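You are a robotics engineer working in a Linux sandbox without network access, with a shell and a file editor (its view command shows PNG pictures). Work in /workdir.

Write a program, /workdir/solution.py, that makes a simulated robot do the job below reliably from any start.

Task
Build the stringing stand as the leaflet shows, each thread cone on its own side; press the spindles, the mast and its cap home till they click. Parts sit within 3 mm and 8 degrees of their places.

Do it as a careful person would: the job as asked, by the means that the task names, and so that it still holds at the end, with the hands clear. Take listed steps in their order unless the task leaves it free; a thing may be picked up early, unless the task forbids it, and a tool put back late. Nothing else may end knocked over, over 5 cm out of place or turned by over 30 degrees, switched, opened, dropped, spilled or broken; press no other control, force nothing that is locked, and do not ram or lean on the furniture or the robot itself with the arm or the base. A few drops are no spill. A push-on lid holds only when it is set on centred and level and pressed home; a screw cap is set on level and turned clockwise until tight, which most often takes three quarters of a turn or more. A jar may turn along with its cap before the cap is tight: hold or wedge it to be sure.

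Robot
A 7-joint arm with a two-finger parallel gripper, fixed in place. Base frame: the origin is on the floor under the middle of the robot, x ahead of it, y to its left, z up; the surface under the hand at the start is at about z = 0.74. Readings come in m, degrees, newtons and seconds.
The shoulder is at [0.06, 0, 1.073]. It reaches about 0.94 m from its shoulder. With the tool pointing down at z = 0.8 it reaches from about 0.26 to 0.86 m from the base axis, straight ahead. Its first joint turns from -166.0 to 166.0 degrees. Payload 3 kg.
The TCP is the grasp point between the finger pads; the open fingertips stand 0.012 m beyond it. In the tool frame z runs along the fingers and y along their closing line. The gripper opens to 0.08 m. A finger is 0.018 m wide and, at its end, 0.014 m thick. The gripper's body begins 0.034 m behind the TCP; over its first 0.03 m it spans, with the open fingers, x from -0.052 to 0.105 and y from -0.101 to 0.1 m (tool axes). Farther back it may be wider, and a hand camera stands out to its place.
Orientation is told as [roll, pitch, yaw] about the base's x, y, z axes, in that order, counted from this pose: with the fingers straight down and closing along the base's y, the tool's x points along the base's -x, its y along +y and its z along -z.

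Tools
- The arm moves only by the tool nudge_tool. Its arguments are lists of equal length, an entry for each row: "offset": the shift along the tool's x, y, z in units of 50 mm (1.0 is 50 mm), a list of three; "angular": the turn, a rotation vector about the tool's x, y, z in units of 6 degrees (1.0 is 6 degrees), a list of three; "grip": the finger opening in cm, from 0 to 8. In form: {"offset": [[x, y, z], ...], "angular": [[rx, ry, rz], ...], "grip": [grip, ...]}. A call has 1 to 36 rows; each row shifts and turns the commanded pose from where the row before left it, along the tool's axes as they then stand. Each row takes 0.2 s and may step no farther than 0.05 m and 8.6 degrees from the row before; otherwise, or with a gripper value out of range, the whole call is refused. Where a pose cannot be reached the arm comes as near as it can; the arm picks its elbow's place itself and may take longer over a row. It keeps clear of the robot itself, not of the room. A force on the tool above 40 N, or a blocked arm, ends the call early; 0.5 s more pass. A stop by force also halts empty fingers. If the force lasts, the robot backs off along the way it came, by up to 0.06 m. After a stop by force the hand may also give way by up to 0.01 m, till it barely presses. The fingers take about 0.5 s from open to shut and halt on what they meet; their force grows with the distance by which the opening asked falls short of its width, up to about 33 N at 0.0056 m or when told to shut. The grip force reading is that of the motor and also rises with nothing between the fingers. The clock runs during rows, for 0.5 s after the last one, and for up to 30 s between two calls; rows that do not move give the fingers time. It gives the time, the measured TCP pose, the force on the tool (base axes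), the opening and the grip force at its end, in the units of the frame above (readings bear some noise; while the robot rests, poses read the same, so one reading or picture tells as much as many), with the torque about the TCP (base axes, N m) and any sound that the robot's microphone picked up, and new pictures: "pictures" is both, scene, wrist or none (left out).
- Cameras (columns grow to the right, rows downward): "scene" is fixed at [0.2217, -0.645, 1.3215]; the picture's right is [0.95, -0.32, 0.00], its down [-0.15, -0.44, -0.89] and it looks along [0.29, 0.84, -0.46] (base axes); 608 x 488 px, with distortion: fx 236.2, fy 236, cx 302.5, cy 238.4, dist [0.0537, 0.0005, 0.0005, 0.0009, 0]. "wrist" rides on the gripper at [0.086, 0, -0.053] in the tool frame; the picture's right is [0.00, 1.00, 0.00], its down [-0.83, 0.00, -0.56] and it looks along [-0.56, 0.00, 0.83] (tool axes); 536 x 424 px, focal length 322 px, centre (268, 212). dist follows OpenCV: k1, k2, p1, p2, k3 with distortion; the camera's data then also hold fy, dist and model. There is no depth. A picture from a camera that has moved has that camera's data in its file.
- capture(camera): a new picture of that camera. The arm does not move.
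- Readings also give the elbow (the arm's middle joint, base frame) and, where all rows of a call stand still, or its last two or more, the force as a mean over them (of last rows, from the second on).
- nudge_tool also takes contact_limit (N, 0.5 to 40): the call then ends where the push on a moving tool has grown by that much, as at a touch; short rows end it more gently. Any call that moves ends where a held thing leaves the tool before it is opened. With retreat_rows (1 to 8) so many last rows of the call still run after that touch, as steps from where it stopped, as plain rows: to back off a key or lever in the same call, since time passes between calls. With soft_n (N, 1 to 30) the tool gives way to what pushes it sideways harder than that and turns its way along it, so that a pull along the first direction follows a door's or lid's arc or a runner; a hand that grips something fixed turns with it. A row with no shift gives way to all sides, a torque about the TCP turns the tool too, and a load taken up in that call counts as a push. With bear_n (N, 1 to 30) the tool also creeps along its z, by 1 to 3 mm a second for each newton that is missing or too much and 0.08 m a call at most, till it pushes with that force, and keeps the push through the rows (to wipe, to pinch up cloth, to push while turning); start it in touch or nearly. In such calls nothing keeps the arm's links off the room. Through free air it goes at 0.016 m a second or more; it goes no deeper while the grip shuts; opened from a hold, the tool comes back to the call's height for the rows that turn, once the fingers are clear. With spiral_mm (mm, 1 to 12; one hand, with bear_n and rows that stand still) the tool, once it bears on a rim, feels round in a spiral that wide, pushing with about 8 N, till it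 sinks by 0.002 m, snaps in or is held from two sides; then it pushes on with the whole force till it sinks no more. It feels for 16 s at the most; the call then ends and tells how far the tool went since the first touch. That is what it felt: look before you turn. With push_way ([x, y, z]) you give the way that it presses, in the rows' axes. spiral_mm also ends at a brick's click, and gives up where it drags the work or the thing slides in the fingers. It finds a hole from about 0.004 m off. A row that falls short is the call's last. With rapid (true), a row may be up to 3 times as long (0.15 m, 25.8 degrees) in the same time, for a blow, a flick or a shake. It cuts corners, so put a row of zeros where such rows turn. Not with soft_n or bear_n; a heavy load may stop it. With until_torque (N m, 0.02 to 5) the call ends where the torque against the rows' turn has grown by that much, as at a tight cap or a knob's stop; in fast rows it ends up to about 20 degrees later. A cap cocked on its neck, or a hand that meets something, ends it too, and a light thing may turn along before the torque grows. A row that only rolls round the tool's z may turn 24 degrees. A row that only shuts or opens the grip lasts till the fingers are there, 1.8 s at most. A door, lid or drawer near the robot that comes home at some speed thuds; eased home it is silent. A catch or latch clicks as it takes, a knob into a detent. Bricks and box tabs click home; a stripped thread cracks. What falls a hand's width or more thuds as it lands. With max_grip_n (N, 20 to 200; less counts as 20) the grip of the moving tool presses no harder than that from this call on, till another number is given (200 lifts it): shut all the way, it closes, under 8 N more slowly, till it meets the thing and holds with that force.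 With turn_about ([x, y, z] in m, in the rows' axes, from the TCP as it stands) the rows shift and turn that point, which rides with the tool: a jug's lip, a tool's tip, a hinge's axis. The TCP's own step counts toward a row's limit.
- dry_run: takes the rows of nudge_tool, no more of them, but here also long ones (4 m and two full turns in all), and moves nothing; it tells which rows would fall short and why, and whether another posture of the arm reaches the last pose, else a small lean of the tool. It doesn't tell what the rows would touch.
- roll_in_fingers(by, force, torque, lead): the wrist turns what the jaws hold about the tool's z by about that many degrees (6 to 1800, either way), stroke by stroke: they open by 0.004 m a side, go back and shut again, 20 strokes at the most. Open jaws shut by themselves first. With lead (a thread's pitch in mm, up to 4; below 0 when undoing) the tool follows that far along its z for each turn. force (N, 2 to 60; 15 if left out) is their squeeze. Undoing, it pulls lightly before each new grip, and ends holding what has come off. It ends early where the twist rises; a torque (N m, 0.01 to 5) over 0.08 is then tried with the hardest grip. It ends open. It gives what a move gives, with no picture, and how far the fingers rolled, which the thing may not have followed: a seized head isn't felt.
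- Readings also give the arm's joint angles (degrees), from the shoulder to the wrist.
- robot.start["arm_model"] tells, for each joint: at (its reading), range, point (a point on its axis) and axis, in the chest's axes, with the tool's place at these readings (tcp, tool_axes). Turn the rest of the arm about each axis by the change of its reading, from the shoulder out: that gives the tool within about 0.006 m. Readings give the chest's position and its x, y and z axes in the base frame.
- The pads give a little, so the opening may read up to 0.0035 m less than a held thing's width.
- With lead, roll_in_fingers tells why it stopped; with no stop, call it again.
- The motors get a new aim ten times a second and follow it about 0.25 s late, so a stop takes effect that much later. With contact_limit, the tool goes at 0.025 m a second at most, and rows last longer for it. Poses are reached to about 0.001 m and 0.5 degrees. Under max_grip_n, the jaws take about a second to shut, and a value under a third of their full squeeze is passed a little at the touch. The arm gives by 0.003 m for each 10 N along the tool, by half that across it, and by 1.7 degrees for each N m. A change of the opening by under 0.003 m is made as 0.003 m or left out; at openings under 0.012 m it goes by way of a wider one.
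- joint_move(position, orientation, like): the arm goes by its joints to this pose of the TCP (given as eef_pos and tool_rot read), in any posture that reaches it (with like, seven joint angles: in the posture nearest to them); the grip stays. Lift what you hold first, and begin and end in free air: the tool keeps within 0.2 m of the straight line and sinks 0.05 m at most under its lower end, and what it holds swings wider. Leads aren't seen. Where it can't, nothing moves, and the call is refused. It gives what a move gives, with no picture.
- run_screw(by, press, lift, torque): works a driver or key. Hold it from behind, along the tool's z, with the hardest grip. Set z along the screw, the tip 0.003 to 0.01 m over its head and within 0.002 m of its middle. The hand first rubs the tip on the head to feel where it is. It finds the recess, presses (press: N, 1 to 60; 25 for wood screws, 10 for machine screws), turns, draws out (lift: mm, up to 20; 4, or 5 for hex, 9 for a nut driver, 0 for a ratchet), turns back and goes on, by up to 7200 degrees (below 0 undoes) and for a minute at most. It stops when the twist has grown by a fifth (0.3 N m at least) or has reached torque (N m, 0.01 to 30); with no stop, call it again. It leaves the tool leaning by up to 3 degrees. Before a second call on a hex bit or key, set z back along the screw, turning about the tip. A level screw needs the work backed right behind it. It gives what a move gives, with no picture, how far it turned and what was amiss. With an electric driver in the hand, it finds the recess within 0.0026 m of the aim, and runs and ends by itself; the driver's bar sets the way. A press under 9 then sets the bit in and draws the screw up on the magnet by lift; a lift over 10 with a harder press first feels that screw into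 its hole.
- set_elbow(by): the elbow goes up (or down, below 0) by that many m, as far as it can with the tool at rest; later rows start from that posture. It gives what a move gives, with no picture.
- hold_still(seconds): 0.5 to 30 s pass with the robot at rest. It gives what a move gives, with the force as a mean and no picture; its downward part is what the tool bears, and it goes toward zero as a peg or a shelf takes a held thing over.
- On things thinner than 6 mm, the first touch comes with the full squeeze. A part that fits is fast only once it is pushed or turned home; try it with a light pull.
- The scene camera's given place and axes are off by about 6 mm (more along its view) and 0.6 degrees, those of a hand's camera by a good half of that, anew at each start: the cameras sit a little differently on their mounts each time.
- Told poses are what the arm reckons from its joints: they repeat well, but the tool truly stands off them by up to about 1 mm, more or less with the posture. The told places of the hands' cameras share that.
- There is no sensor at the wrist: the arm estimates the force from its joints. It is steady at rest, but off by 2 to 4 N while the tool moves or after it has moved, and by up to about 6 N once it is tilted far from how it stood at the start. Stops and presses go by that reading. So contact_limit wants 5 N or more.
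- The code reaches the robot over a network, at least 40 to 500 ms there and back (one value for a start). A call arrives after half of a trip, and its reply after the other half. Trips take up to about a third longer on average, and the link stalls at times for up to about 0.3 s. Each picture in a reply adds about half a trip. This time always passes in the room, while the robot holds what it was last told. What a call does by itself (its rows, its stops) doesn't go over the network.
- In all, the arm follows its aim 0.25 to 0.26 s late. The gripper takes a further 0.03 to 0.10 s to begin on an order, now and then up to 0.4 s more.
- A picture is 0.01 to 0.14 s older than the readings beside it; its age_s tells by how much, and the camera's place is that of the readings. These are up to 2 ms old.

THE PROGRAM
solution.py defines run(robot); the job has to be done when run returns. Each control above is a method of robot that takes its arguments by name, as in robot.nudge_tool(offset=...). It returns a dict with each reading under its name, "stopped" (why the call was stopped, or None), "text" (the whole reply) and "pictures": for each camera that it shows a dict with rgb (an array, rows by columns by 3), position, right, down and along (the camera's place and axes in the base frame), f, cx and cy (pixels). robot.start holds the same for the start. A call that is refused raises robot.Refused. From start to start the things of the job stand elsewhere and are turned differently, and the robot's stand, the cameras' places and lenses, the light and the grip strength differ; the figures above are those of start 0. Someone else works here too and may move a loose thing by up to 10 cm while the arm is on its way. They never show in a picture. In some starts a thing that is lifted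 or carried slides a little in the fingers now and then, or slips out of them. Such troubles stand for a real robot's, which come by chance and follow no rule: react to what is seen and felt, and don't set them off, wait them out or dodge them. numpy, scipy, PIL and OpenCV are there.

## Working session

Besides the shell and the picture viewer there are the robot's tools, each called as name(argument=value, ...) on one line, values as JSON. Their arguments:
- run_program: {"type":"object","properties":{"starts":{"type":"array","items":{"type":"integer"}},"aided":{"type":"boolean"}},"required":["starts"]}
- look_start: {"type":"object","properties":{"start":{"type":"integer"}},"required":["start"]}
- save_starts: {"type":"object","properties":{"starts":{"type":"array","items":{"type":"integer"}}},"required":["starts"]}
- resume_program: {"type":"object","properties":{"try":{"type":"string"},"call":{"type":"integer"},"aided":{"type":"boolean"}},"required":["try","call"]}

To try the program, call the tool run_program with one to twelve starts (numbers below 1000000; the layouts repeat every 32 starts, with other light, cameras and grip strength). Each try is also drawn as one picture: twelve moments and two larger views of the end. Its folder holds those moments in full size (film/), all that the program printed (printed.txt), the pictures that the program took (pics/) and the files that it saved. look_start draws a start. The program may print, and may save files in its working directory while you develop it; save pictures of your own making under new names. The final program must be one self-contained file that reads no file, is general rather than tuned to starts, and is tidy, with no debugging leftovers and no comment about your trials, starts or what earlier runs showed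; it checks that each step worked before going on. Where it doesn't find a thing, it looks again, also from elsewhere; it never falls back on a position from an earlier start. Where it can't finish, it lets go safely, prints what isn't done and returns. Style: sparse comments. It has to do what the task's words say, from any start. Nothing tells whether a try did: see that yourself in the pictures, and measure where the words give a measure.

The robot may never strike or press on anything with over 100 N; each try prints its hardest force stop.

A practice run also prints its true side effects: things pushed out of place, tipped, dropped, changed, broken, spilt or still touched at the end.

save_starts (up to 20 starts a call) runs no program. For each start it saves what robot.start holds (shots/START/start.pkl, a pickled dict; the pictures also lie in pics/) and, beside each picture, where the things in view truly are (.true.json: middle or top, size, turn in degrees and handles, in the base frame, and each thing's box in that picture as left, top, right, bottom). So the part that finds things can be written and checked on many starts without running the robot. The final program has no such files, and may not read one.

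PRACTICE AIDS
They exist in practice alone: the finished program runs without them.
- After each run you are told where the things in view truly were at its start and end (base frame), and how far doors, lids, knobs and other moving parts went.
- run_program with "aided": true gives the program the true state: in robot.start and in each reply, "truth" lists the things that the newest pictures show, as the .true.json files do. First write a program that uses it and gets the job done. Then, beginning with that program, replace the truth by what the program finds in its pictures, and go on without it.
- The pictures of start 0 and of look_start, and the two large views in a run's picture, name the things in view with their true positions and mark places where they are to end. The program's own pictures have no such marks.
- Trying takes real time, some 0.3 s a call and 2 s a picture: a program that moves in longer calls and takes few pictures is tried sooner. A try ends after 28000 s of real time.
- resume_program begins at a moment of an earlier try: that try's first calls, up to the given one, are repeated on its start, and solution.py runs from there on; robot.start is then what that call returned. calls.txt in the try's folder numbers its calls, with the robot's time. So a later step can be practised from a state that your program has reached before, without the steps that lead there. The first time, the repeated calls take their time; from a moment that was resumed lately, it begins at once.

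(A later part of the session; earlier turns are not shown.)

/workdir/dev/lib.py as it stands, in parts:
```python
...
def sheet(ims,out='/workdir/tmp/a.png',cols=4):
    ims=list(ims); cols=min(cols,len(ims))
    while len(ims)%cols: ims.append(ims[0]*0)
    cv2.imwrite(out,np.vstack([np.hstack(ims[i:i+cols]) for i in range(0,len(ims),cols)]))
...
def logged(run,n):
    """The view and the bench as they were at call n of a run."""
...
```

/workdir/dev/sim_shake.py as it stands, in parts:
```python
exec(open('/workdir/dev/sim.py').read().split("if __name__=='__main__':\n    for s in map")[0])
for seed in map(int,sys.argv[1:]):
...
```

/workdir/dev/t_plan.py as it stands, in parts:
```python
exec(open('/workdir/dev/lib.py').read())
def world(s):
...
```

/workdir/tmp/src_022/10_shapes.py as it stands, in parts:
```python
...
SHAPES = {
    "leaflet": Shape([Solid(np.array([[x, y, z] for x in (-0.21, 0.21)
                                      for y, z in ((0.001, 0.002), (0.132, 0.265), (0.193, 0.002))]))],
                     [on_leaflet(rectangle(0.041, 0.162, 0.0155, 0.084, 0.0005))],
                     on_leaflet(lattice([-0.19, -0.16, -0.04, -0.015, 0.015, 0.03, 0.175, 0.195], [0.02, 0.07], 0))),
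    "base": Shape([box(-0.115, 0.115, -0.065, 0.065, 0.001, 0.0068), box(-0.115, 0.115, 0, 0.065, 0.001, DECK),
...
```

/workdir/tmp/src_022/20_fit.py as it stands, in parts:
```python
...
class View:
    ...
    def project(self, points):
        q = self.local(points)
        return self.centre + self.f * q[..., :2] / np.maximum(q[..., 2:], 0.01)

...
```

```bash
cd /workdir && sed -n 35,215p runs/023_start118/log.txt | cut -c1-175 | grep -v -E "travel|shows" | head -130
```

```text
          > review base[0.4378 -0.0576 0.7400 y-81.7 t0.0]
              #15 t70.2 x24 [0.4763, -0.0629, 1.13] [0.1, 15.2, -8.7] F[0.6, -1.0, 0.1] w0.08 j3=-12.9 j5=-2.6 
          > take_hold base[0.4376 -0.0573 0.7400 y-81.6 t0.0] (0.4697 -0.0526 0.7715 y-81.6 p20.0)
              #17 t76.0 x13 [0.4696, -0.0541, 0.8578] [-0.1, 19.9, -81.6] F[0.0, -0.4, 0.8] w0.08 j3=-12.6 j5=32.7 
              #18 t79.1 x12 [0.4699, -0.0525, 0.807] [-0.1, 19.8, -81.6] F[-1.3, -0.9, 1.0] w0.08 j3=-12.6 j5=42.2 
            fit_near view19 base[0.4376 -0.0573 0.7400 y-81.6 t0.0] -> (0.5802 [0.4382 -0.0573 0.7400 y-81.7 t0.0]) s0.58
            #20 t82.1 x8 [0.4702, -0.0521, 0.7741] [0.3, 20.1, -81.4] F[-0.1, -0.4, 1.3] w0.08 j3=-9.9 j5=48.5 
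            #21 t83.0 x1 [0.4709, -0.0527, 0.7717] [0.3, 20.1, -81.4] F[-0.2, 0.7, 1.6] w0.08 j3=-9.8 j5=48.8 
            #22 t84.3 x2 [0.4702, -0.0526, 0.7715] [0.1, 20.1, -81.5] F[-0.3, 1.1, 1.6] w0.065 j3=-9.9 j5=48.5 
          #23 t87.6 x35 [0.4791, -0.0876, 0.7697] [-0.1, 20.9, -84.6] F[-2.8, -0.8, 1.0] w0.065 j3=-11.9 j5=47.8 stopped in row 14: the force on the tool passed its limit at 4
          > release base[0.4466 -0.0902 0.7383 y-84.7 t0.8] [0.4466 -0.0902 0.7400 y-84.7 t0.0] None
            #24 t89.3 x2 [0.479, -0.0876, 0.7698] [0.0, 20.9, -84.6] F[-0.4, 0.1, 0.7] w0.077 j3=-11.9 j5=47.9 
            #25 t90.8 x4 [0.4793, -0.0868, 0.8056] [0.0, 20.9, -84.7] F[0.2, -1.0, -1.0] w0.077 j3=-14.3 j5=42.4 
          > review base[0.4466 -0.0902 0.7400 y-84.7 t0.0]
              #26 t94.8 x15 [0.4698, -0.0962, 1.13] [0.2, 15.3, -13.1] F[0.4, 0.3, -0.3] w0.077 j3=-15.8 j5=-3.2 
        < True
        > slide_base 
          > review base[0.4459 -0.0883 0.7400 y-84.7 t0.0]
              #28 t96.9 x1 [0.4694, -0.0937, 1.1303] [-0.1, 14.8, -13.1] F[0.7, -1.7, 0.4] w0.077 j3=-15.5 j5=-3.5 
          > take_hold base[0.4454 -0.0847 0.7400 y-84.7 t0.0] (0.4778 -0.0817 0.7715 y-84.7 p20.0)
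              #30 t101.6 x12 [0.4774, -0.0817, 0.8573] [-0.1, 20.0, -84.5] F[-1.1, -1.3, 1.2] w0.08 j3=-15.1 j5=33.1 
              #31 t104.5 x11 [0.4774, -0.081, 0.8075] [-0.2, 20.0, -84.9] F[0.3, 0.2, 2.6] w0.08 j3=-12.5 j5=41.2 
            fit_near view32 base[0.4454 -0.0847 0.7400 y-84.7 t0.0] -> (0.5843 [0.4461 -0.0843 0.7400 y-84.8 t0.0]) s0.58
            #33 t107.6 x8 [0.4789, -0.0817, 0.7737] [-0.1, 20.0, -85.0] F[-0.5, -0.8, 0.6] w0.08 j3=-11.9 j5=47.4 
            #34 t108.5 x1 [0.4791, -0.0812, 0.7719] [-0.1, 19.9, -84.9] F[0.0, 0.1, 0.5] w0.08 j3=-11.7 j5=47.6 
            #35 t109.8 x2 [0.4783, -0.0812, 0.7718] [0.1, 20.3, -84.7] F[-0.2, -1.0, 1.2] w0.065 j3=-11.5 j5=48.1 
          #36 t112.2 x19 [0.4849, -0.0996, 0.7699] [-0.1, 20.1, -87.3] F[1.2, -3.9, 0.0] w0.065 j3=-12.5 j5=47.9 stopped in row 9: the force on the tool changed by as much as 
          > release base[0.4524 -0.1014 0.7382 y-87.3 t0.3] [0.4524 -0.1014 0.7400 y-87.3 t0.0] None
            #37 t114.3 x2 [0.4849, -0.0996, 0.7699] [0.0, 20.1, -87.2] F[-0.8, 0.0, 0.0] w0.0768 j3=-12.4 j5=48.0 
            #38 t115.8 x4 [0.4839, -0.0969, 0.8059] [-0.2, 20.3, -87.3] F[-0.4, -1.4, -2.0] w0.0768 j3=-14.9 j5=42.5 
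          > review base[0.4524 -0.1014 0.7400 y-87.3 t0.0]
              #39 t119.8 x15 [0.4665, -0.1048, 1.1307] [0.2, 14.8, -14.1] F[-0.9, -0.6, -1.2] w0.0768 j3=-16.7 j5=-3.6 
        < True
        > slide_base 
          > review base[0.4513 -0.0966 0.7400 y-87.3 t0.0]
              #41 t122.1 x1 [0.4687, -0.1015, 1.1294] [-0.3, 15.2, -14.0] F[-0.3, -1.1, 0.1] w0.0768 j3=-16.3 j5=-3.7 
          > take_hold base[0.4516 -0.0966 0.7400 y-87.3 t0.0] (0.4841 -0.0951 0.7715 y-87.3 p20.0)
              #43 t127.9 x13 [0.483, -0.095, 0.8569] [0.1, 20.3, -87.5] F[0.0, -1.1, 0.5] w0.0798 j3=-16.1 j5=34.5 
              #44 t130.8 x11 [0.4843, -0.0947, 0.8078] [-0.2, 19.9, -87.5] F[0.5, -0.8, 0.6] w0.0798 j3=-13.5 j5=41.5 
            fit_near view45 base[0.4516 -0.0966 0.7400 y-87.3 t0.0] -> (0.5728 [0.4519 -0.0962 0.7400 y-87.3 t0.0]) s0.57
            #46 t133.8 x8 [0.4846, -0.0943, 0.7741] [-0.3, 19.9, -87.5] F[0.1, -1.5, 0.7] w0.0798 j3=-11.1 j5=46.6 
            #47 t134.7 x1 [0.484, -0.0949, 0.7715] [-0.2, 19.9, -87.3] F[0.0, -1.1, 0.4] w0.0798 j3=-12.6 j5=47.8 
            #48 t136.0 x2 [0.4847, -0.0952, 0.7716] [-0.2, 19.9, -87.1] F[0.0, -1.4, 0.5] w0.065 j3=-12.5 j5=47.7 
          #49 t139.8 x30 [0.487, -0.1383, 0.7701] [0.0, 19.9, -91.4] F[-0.3, -6.3, 0.8] w0.065 j3=-14.6 j5=47.8 stopped in row 15: the force on the tool changed by as much as 
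          > release base[0.4546 -0.1368 0.7384 y-91.6 t0.2] [0.4546 -0.1368 0.7400 y-91.6 t0.0] None
            #50 t141.5 x2 [0.4871, -0.1383, 0.7702] [0.0, 20.0, -91.4] F[-0.6, 0.1, 0.7] w0.077 j3=-14.6 j5=47.9 
            #51 t143.0 x4 [0.4869, -0.1358, 0.8078] [0.0, 19.9, -92.0] F[-0.6, -0.7, -1.7] w0.077 j3=-17.1 j5=42.8 
          > review base[0.4546 -0.1368 0.7400 y-91.6 t0.0]
              #52 t147.0 x15 [0.4549, -0.1372, 1.1304] [0.3, 14.8, -19.2] F[1.4, -0.8, -0.8] w0.077 j3=-18.9 j5=-4.1 
        < True
        > review arm[0.5589 -0.1867 0.7400 y89.2 t0.0]
            #54 t149.5 x2 [0.5035, -0.166, 1.1298] [-0.1, 15.1, -20.1] F[-1.0, 0.1, 0.5] w0.077 j3=-20.8 j5=-2.0 
        > relay arm[0.5600 -0.1879 0.7400 y89.2 t0.0]
          > pick arm[0.5600 -0.1879 0.7400 y89.2 t0.0] (0.5832 -0.2482 0.7569 y-90.8 p25.0)
            > take_hold arm[0.5600 -0.1879 0.7400 y89.2 t0.0] (0.5832 -0.2482 0.7569 y-90.8 p25.0)
                #56 t156.2 x17 [0.5832, -0.2489, 0.8434] [0.0, 24.9, -91.0] F[0.1, 0.1, 0.4] w0.08 j3=-22.8 j5=39.4 
                #57 t159.3 x12 [0.5837, -0.2485, 0.7936] [0.1, 24.9, -91.0] F[-0.5, -0.9, 1.5] w0.08 j3=-20.6 j5=42.5 
              fit_near view58 arm[0.5600 -0.1879 0.7400 y89.2 t0.0] -> (0.6967 [0.5604 -0.1870 0.7400 y89.1 t0.0]) s0.69
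              #59 t162.1 x8 [0.5835, -0.2473, 0.7583] [0.0, 24.9, -91.0] F[-1.1, -1.6, 0.5] w0.08 j3=-19.0 j5=44.4 
              #60 t163.0 x1 [0.5835, -0.2471, 0.7576] [0.0, 24.9, -91.0] F[-1.1, -1.1, 0.3] w0.08 j3=-18.9 j5=44.5 
              #61 t164.5 x2 [0.5836, -0.2471, 0.7572] [0.0, 24.8, -90.5] F[-0.5, -1.3, -0.3] w0.0215 j3=-18.9 j5=44.2 
            #62 t166.0 x4 [0.5832, -0.2471, 0.787] [0.0, 24.9, -90.5] F[-0.1, -1.2, -2.3] w0.0215 j3=-20.1 j5=42.4 
          > put_down arm[0.5837 -0.1872 0.7699 y89.1 t0.1] ([0.4733 -0.4349 0.7400 y-46.5 t0.0])
            fit_held view63 arm[0.5837 -0.1872 0.7699 y89.1 t0.1] -> 0.6983 s0.70
              #64 t168.7 x13 [0.583, -0.2477, 0.8519] [0.0, 25.0, -90.6] F[-0.1, -0.7, 0.5] w0.0 j3=-22.4 j5=38.3 stopped in row 3: the held thing left the tool; the commanded
  > recover it slipped in the fingers
    #65 t170.6 x6 [0.5839, -0.2481, 0.9025] [0.0, 25.0, -90.7] F[-0.5, 0.3, -0.9] w0.0 j3=-23.8 j5=35.1 
  > mount spindle for the lime cone
    > fetch spindle for the lime cone
      > make_room spindle for the lime cone
        > review arm[0.5851 -0.1858 0.7400 y88.1 t0.0]
            #66 t174.8 x12 [0.5275, -0.1656, 1.1293] [0.1, 15.0, -19.1] F[0.5, -0.4, 0.3] w0.0 j3=-18.7 j5=-0.5 
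          locate (view67) arm ([0.0000 0.0000 0.0000 y0.0 t0.0]) [ 0.5851 -0.1858  0.746 ] () -> [0.5850 -0.1882 0.7400 y92.3 t0.0] s0.29
          find_again view67 arm[0.5851 -0.1858 0.7400 y88.1 t0.0] -> True s0.29
        > relay arm[0.5850 -0.1882 0.7400 y92.3 t0.0]
          > pick arm[0.5850 -0.1882 0.7400 y92.3 t0.0] (0.5874 -0.2481 0.7565 y-87.7 p20.0)
            > take_hold arm[0.5850 -0.1882 0.7400 y92.3 t0.0] (0.5874 -0.2481 0.7565 y-87.7 p20.0)
                #68 t182.0 x15 [0.5869, -0.2497, 0.8432] [0.0, 20.1, -88.0] F[-0.5, -0.9, 0.0] w0.0439 j3=-22.6 j5=35.4 
                #69 t185.1 x12 [0.5875, -0.2474, 0.7932] [0.0, 20.1, -88.0] F[-0.6, -0.3, 0.5] w0.0439 j3=-20.3 j5=38.5 
              fit_near view70 arm[0.5850 -0.1882 0.7400 y92.3 t0.0] -> (0.7476 [0.5862 -0.1881 0.7400 y92.2 t0.0]) s0.75
              #71 t188.0 x8 [0.5878, -0.2486, 0.759] [0.0, 20.0, -87.5] F[-1.1, -1.5, 2.3] w0.0439 j3=-18.6 j5=40.2 
              #72 t188.9 x1 [0.5886, -0.2478, 0.7556] [0.0, 20.0, -87.5] F[-0.6, 0.2, 1.1] w0.0439 j3=-18.4 j5=40.4 
              #73 t190.2 x2 [0.5886, -0.2478, 0.7559] [-0.4, 19.7, -87.6] F[0.2, -1.0, 1.2] w0.0213 j3=-18.7 j5=39.9 
            #74 t191.7 x4 [0.5884, -0.2477, 0.7857] [-0.5, 19.6, -87.6] F[-0.4, -1.5, -1.6] w0.0213 j3=-19.9 j5=38.1 
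          > put_down arm[0.5856 -0.1880 0.7697 y92.3 t0.1] ([0.4739 -0.4344 0.7400 y-46.4 t0.0])
            fit_held view75 arm[0.5856 -0.1880 0.7697 y92.3 t0.1] -> 0.6934 s0.69
              #76 t194.5 x13 [0.5877, -0.2483, 0.8785] [0.5, 19.8, -87.2] F[0.4, -0.5, -0.7] w0.0 j3=-23.1 j5=32.7 stopped in row 4: the held thing left the tool; the commande
  > recover it slipped in the fingers
    #77 t196.4 x6 [0.5876, -0.2483, 0.9284] [0.1, 19.5, -87.4] F[-0.1, -0.8, -0.5] w0.0 j3=-24.7 j5=29.0 
  > mount spindle for the lime cone
    > fetch spindle for the lime cone
      > make_room spindle for the lime cone
        > review arm[0.5862 -0.1881 0.7400 y92.2 t0.0]
            #78 t200.3 x11 [0.5297, -0.1694, 1.1302] [0.4, 15.1, -19.3] F[0.3, -0.3, -0.7] w0.0 j3=-19.1 j5=-0.1 
          locate (view79) arm ([0.0000 0.0000 0.0000 y0.0 t0.0]) [ 0.5862 -0.1881  0.746 ] () -> [0.5878 -0.2038 0.7400 y92.4 t0.0] s0.26
          find_again view79 arm[0.5862 -0.1881 0.7400 y92.2 t0.0] -> True s0.26
        > relay arm[0.5878 -0.2038 0.7400 y92.4 t0.0]
          > pick arm[0.5878 -0.2038 0.7400 y92.4 t0.0] (0.5903 -0.2638 0.7560 y-87.6 p15.0)
            > take_hold arm[0.5878 -0.2038 0.7400 y92.4 t0.0] (0.5903 -0.2638 0.7560 y-87.6 p15.0)
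                #80 t206.9 x13 [0.5899, -0.2644, 0.8423] [-0.2, 14.9, -87.6] F[-0.8, 0.2, 1.3] w0.0439 j3=-20.5 j5=30.3 
                #81 t210.0 x12 [0.59, -0.2627, 0.7918] [-0.2, 14.9, -87.6] F[-0.5, -0.2, 0.7] w0.0439 j3=-18.2 j5=33.3 
              fit_near view82 arm[0.5878 -0.2038 0.7400 y92.4 t0.0] -> (0.714 [0.5890 -0.2034 0.7400 y92.3 t0.0]) s0.71
              #83 t212.9 x8 [0.5911, -0.2631, 0.7572] [0.2, 15.2, -88.0] F[-0.2, -0.4, 1.0] w0.0439 j3=-17.7 j5=36.8 
              #84 t213.8 x1 [0.5918, -0.2638, 0.7563] [0.1, 15.2, -88.0] F[0.5, -0.3, 1.4] w0.0439 j3=-17.7 j5=36.8 
              #85 t215.1 x2 [0.5918, -0.2638, 0.7563] [0.2, 15.3, -88.0] F[0.6, -0.3, 1.2] w0.0215 j3=-17.6 j5=36.9 
            #86 t216.6 x4 [0.5914, -0.2632, 0.7865] [0.2, 15.2, -88.0] F[0.2, -0.8, -2.5] w0.0215 j3=-19.0 j5=35.1 
          > put_down arm[0.5894 -0.2028 0.7701 y92.3 t0.1] ([0.4734 -0.4349 0.7400 y-46.5 t0.0])
            fit_held view87 arm[0.5894 -0.2028 0.7701 y92.3 t0.1] -> 0.6212 s0.62
              #88 t221.4 x13 [0.5159, -0.4791, 0.8366] [0.0, 15.2, -47.1] F[0.0, 0.0, 0.8] w0.0215 j3=-21.2 j5=16.7 
              #89 t224.5 x12 [0.5156, -0.4787, 0.785] [0.0, 15.2, -46.6] F[0.0, 0.2, 1.6] w0.0215 j3=-19.8 j5=17.8 
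            #90 t229.1 x19 [0.5163, -0.4793, 0.7564] [0.0, 15.3, -46.6] F[-0.5, -1.6, 1.5] w0.0215 j3=-19.0 j5=18.3 stopped in row 19: the force on the tool changed by as much
            > release arm[0.4741 -0.4355 0.7404 y133.8 t0.3] [0.4734 -0.4349 0.7400 y-46.5 t0.0] None
              #91 t230.4 x2 [0.5162, -0.4793, 0.7564] [0.0, 15.3, -46.5] F[-0.7, -1.7, 0.7] w0.0346 j3=-19.0 j5=18.3 
              #92 t231.9 x4 [0.5159, -0.4794, 0.793] [0.0, 15.2, -46.6] F[0.8, -0.1, -1.2] w0.0346 j3=-19.8 j5=17.4 
        < True
      choose spindle for the lime cone -> (spindle[0.6579 -0.1011 0.7530 y-76.0 t0.0] (0.6579 -0.1011 0.8320 y62.4 p15.0)) s0.62
      > review block[0.6712 -0.1545 0.7400 y-76.0 t0.0]
          #93 t237.6 x15 [0.6141, -0.1411, 1.1298] [0.1, 15.0, -14.2] F[0.0, -1.0, 0.6] w0.0346 j3=-10.9 j5=2.1 
      choose spindle for the lime cone -> (spindle[0.6580 -0.1008 0.7530 y-76.0 t0.0] (0.6580 -0.1008 0.8320 y62.4 p15.0)) s0.42
      > pick spindle[0.6580 -0.1008 0.7530 y-76.0 t0.0] (0.6580 -0.1008 0.8320 y62.4 p15.0)
        > take_hold spindle[0.6580 -0.1008 0.7530 y-76.0 t0.0] (0.6580 -0.1008 0.8320 y62.4 p15.0)
            #95 t243.5 x11 [0.658, -0.0994, 0.8881] [0.1, 14.9, 62.5] F[0.8, -0.5, -0.2] w0.0346 j3=-2.3 j5=-16.6 
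            #96 t244.4 x1 [0.6579, -0.1018, 0.8836] [0.2, 14.9, 62.5] F[0.0, 0.2, 0.4] w0.0346 j3=-2.4 j5=-16.7 
          fit_near view97 spindle[0.6580 -0.1008 0.7530 y-76.0 t0.0] -> (0.6025 [0.6592 -0.1008 0.7530 y-76.0 t0.0]) s0.60
          #98 t248.1 x12 [0.6588, -0.1001, 0.8339] [0.2, 14.9, 62.5] F[0.0, 0.2, 0.4] w0.0346 j3=-2.7 j5=-17.6 
          #99 t249.1 x1 [0.6596, -0.1009, 0.8327] [0.2, 14.9, 62.5] F[-0.7, 0.1, 0.5] w0.0346 j3=-2.7 j5=-17.6 
          #100 t250.4 x2 [0.6595, -0.1009, 0.8328] [0.2, 14.9, 62.5] F[-0.9, 0.2, 0.7] w0.0123 j3=-2.7 j5=-17.6 
        #101 t251.9 x4 [0.6594, -0.1009, 0.8624] [0.2, 14.9, 62.5] F[1.8, -1.2, -1.1] w0.0123 j3=-2.4 j5=-17.1 
    < spindle[0.6594 -0.1009 0.7826 y-76.0 t0.0]
    > line_up spindle[0.6594 -0.1009 0.7826 y-76.0 t0.0] spindle for the lime cone
```

```bash
cd /workdir && export OMP_NUM_THREADS=1 && cat > dev/drops.py <<'E'
exec(open('/workdir/dev/lib.py').read())
import json
def drops(pattern='02[3-9]'):
    out=[]
    for f in sorted(glob.glob(f'/workdir/runs/{pattern}_start*/drops.json')):
        for l in open(f):
            d=json.loads(l); d['run']=f.rsplit('/',1)[0]
            if d['truth'] and d.get('near') is not None: d['c']=np.array(d['truth'][0]['centre']); d['tilt']=d['truth'][0]['tilt']; out.append(d)
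    return out
def crop(v,p,half,size=250):
    c=v.project(p); r=half*v.f/np.linalg.norm(p-v.eye); k=size/2/r
    M=np.array([[k,0,size/2-k*c[0]],[0,k,size/2-k*c[1]]])
    return np.ascontiguousarray(cv2.warpAffine((255*(v.rgb[:,:,::-1]/255)**.7).astype(np.uint8),M,(size,size),flags=cv2.INTER_CUBIC)[::-1,::-1])
if __name__=='__main__':
    D=drops(); ims=[]
    for i,d in enumerate(D):
        if d['kind'] in sys.argv[1:]:
            for n in (d.get('far2') or d['far'])[:1]+d['near'][:1]:
                v,b=logged(d['run'],n); im=crop(v,d['c'],SHAPES[d['kind']].size*1.3+.01); cv2.putText(im,f"{i} t{d['tilt']}",(3,15),0,.5,(0,0,255)); ims.append(im)
    print(len(D)); sheet(ims,cols=8)
E
python3 dev/drops.py mast spindle
```

```text
61
```

View /workdir/tmp/a.png

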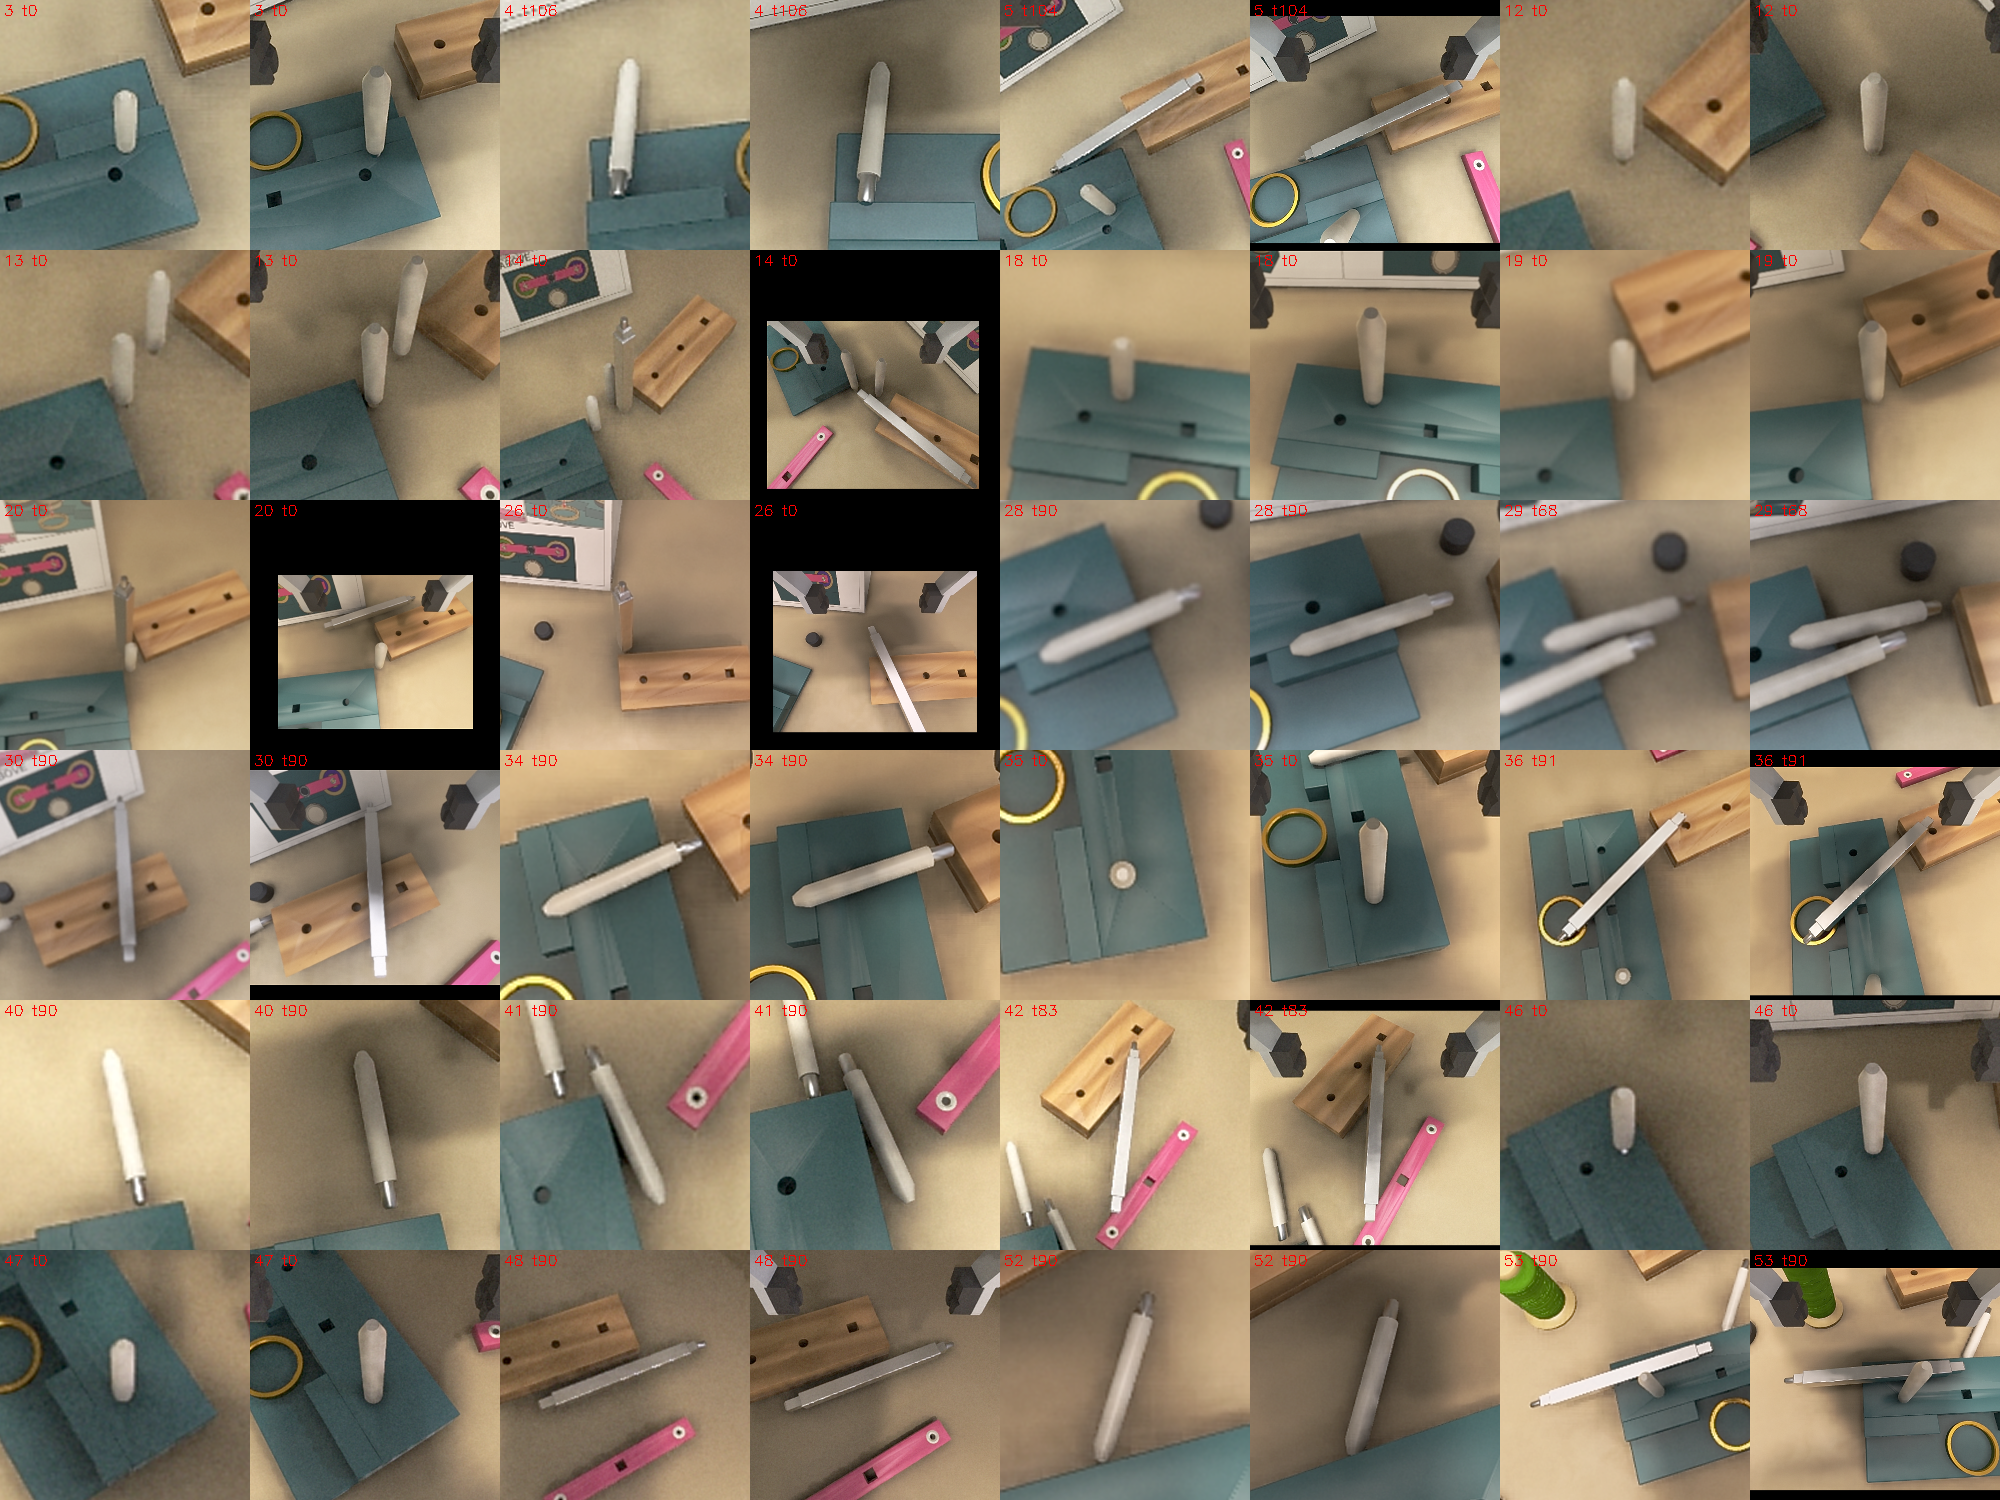

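```bash
cd /workdir && export OMP_NUM_THREADS=1 && python3 dev/drops.py cap cup seat arm lime && python3 -c "
import cv2
im=cv2.imread('/workdir/tmp/a.png'); print(im.shape); cv2.imwrite('/workdir/tmp/a.png',cv2.resize(im,None,fx=.72,fy=.72,interpolation=cv2.INTER_AREA))"
```

```text
61
(2500, 2000, 3)
```

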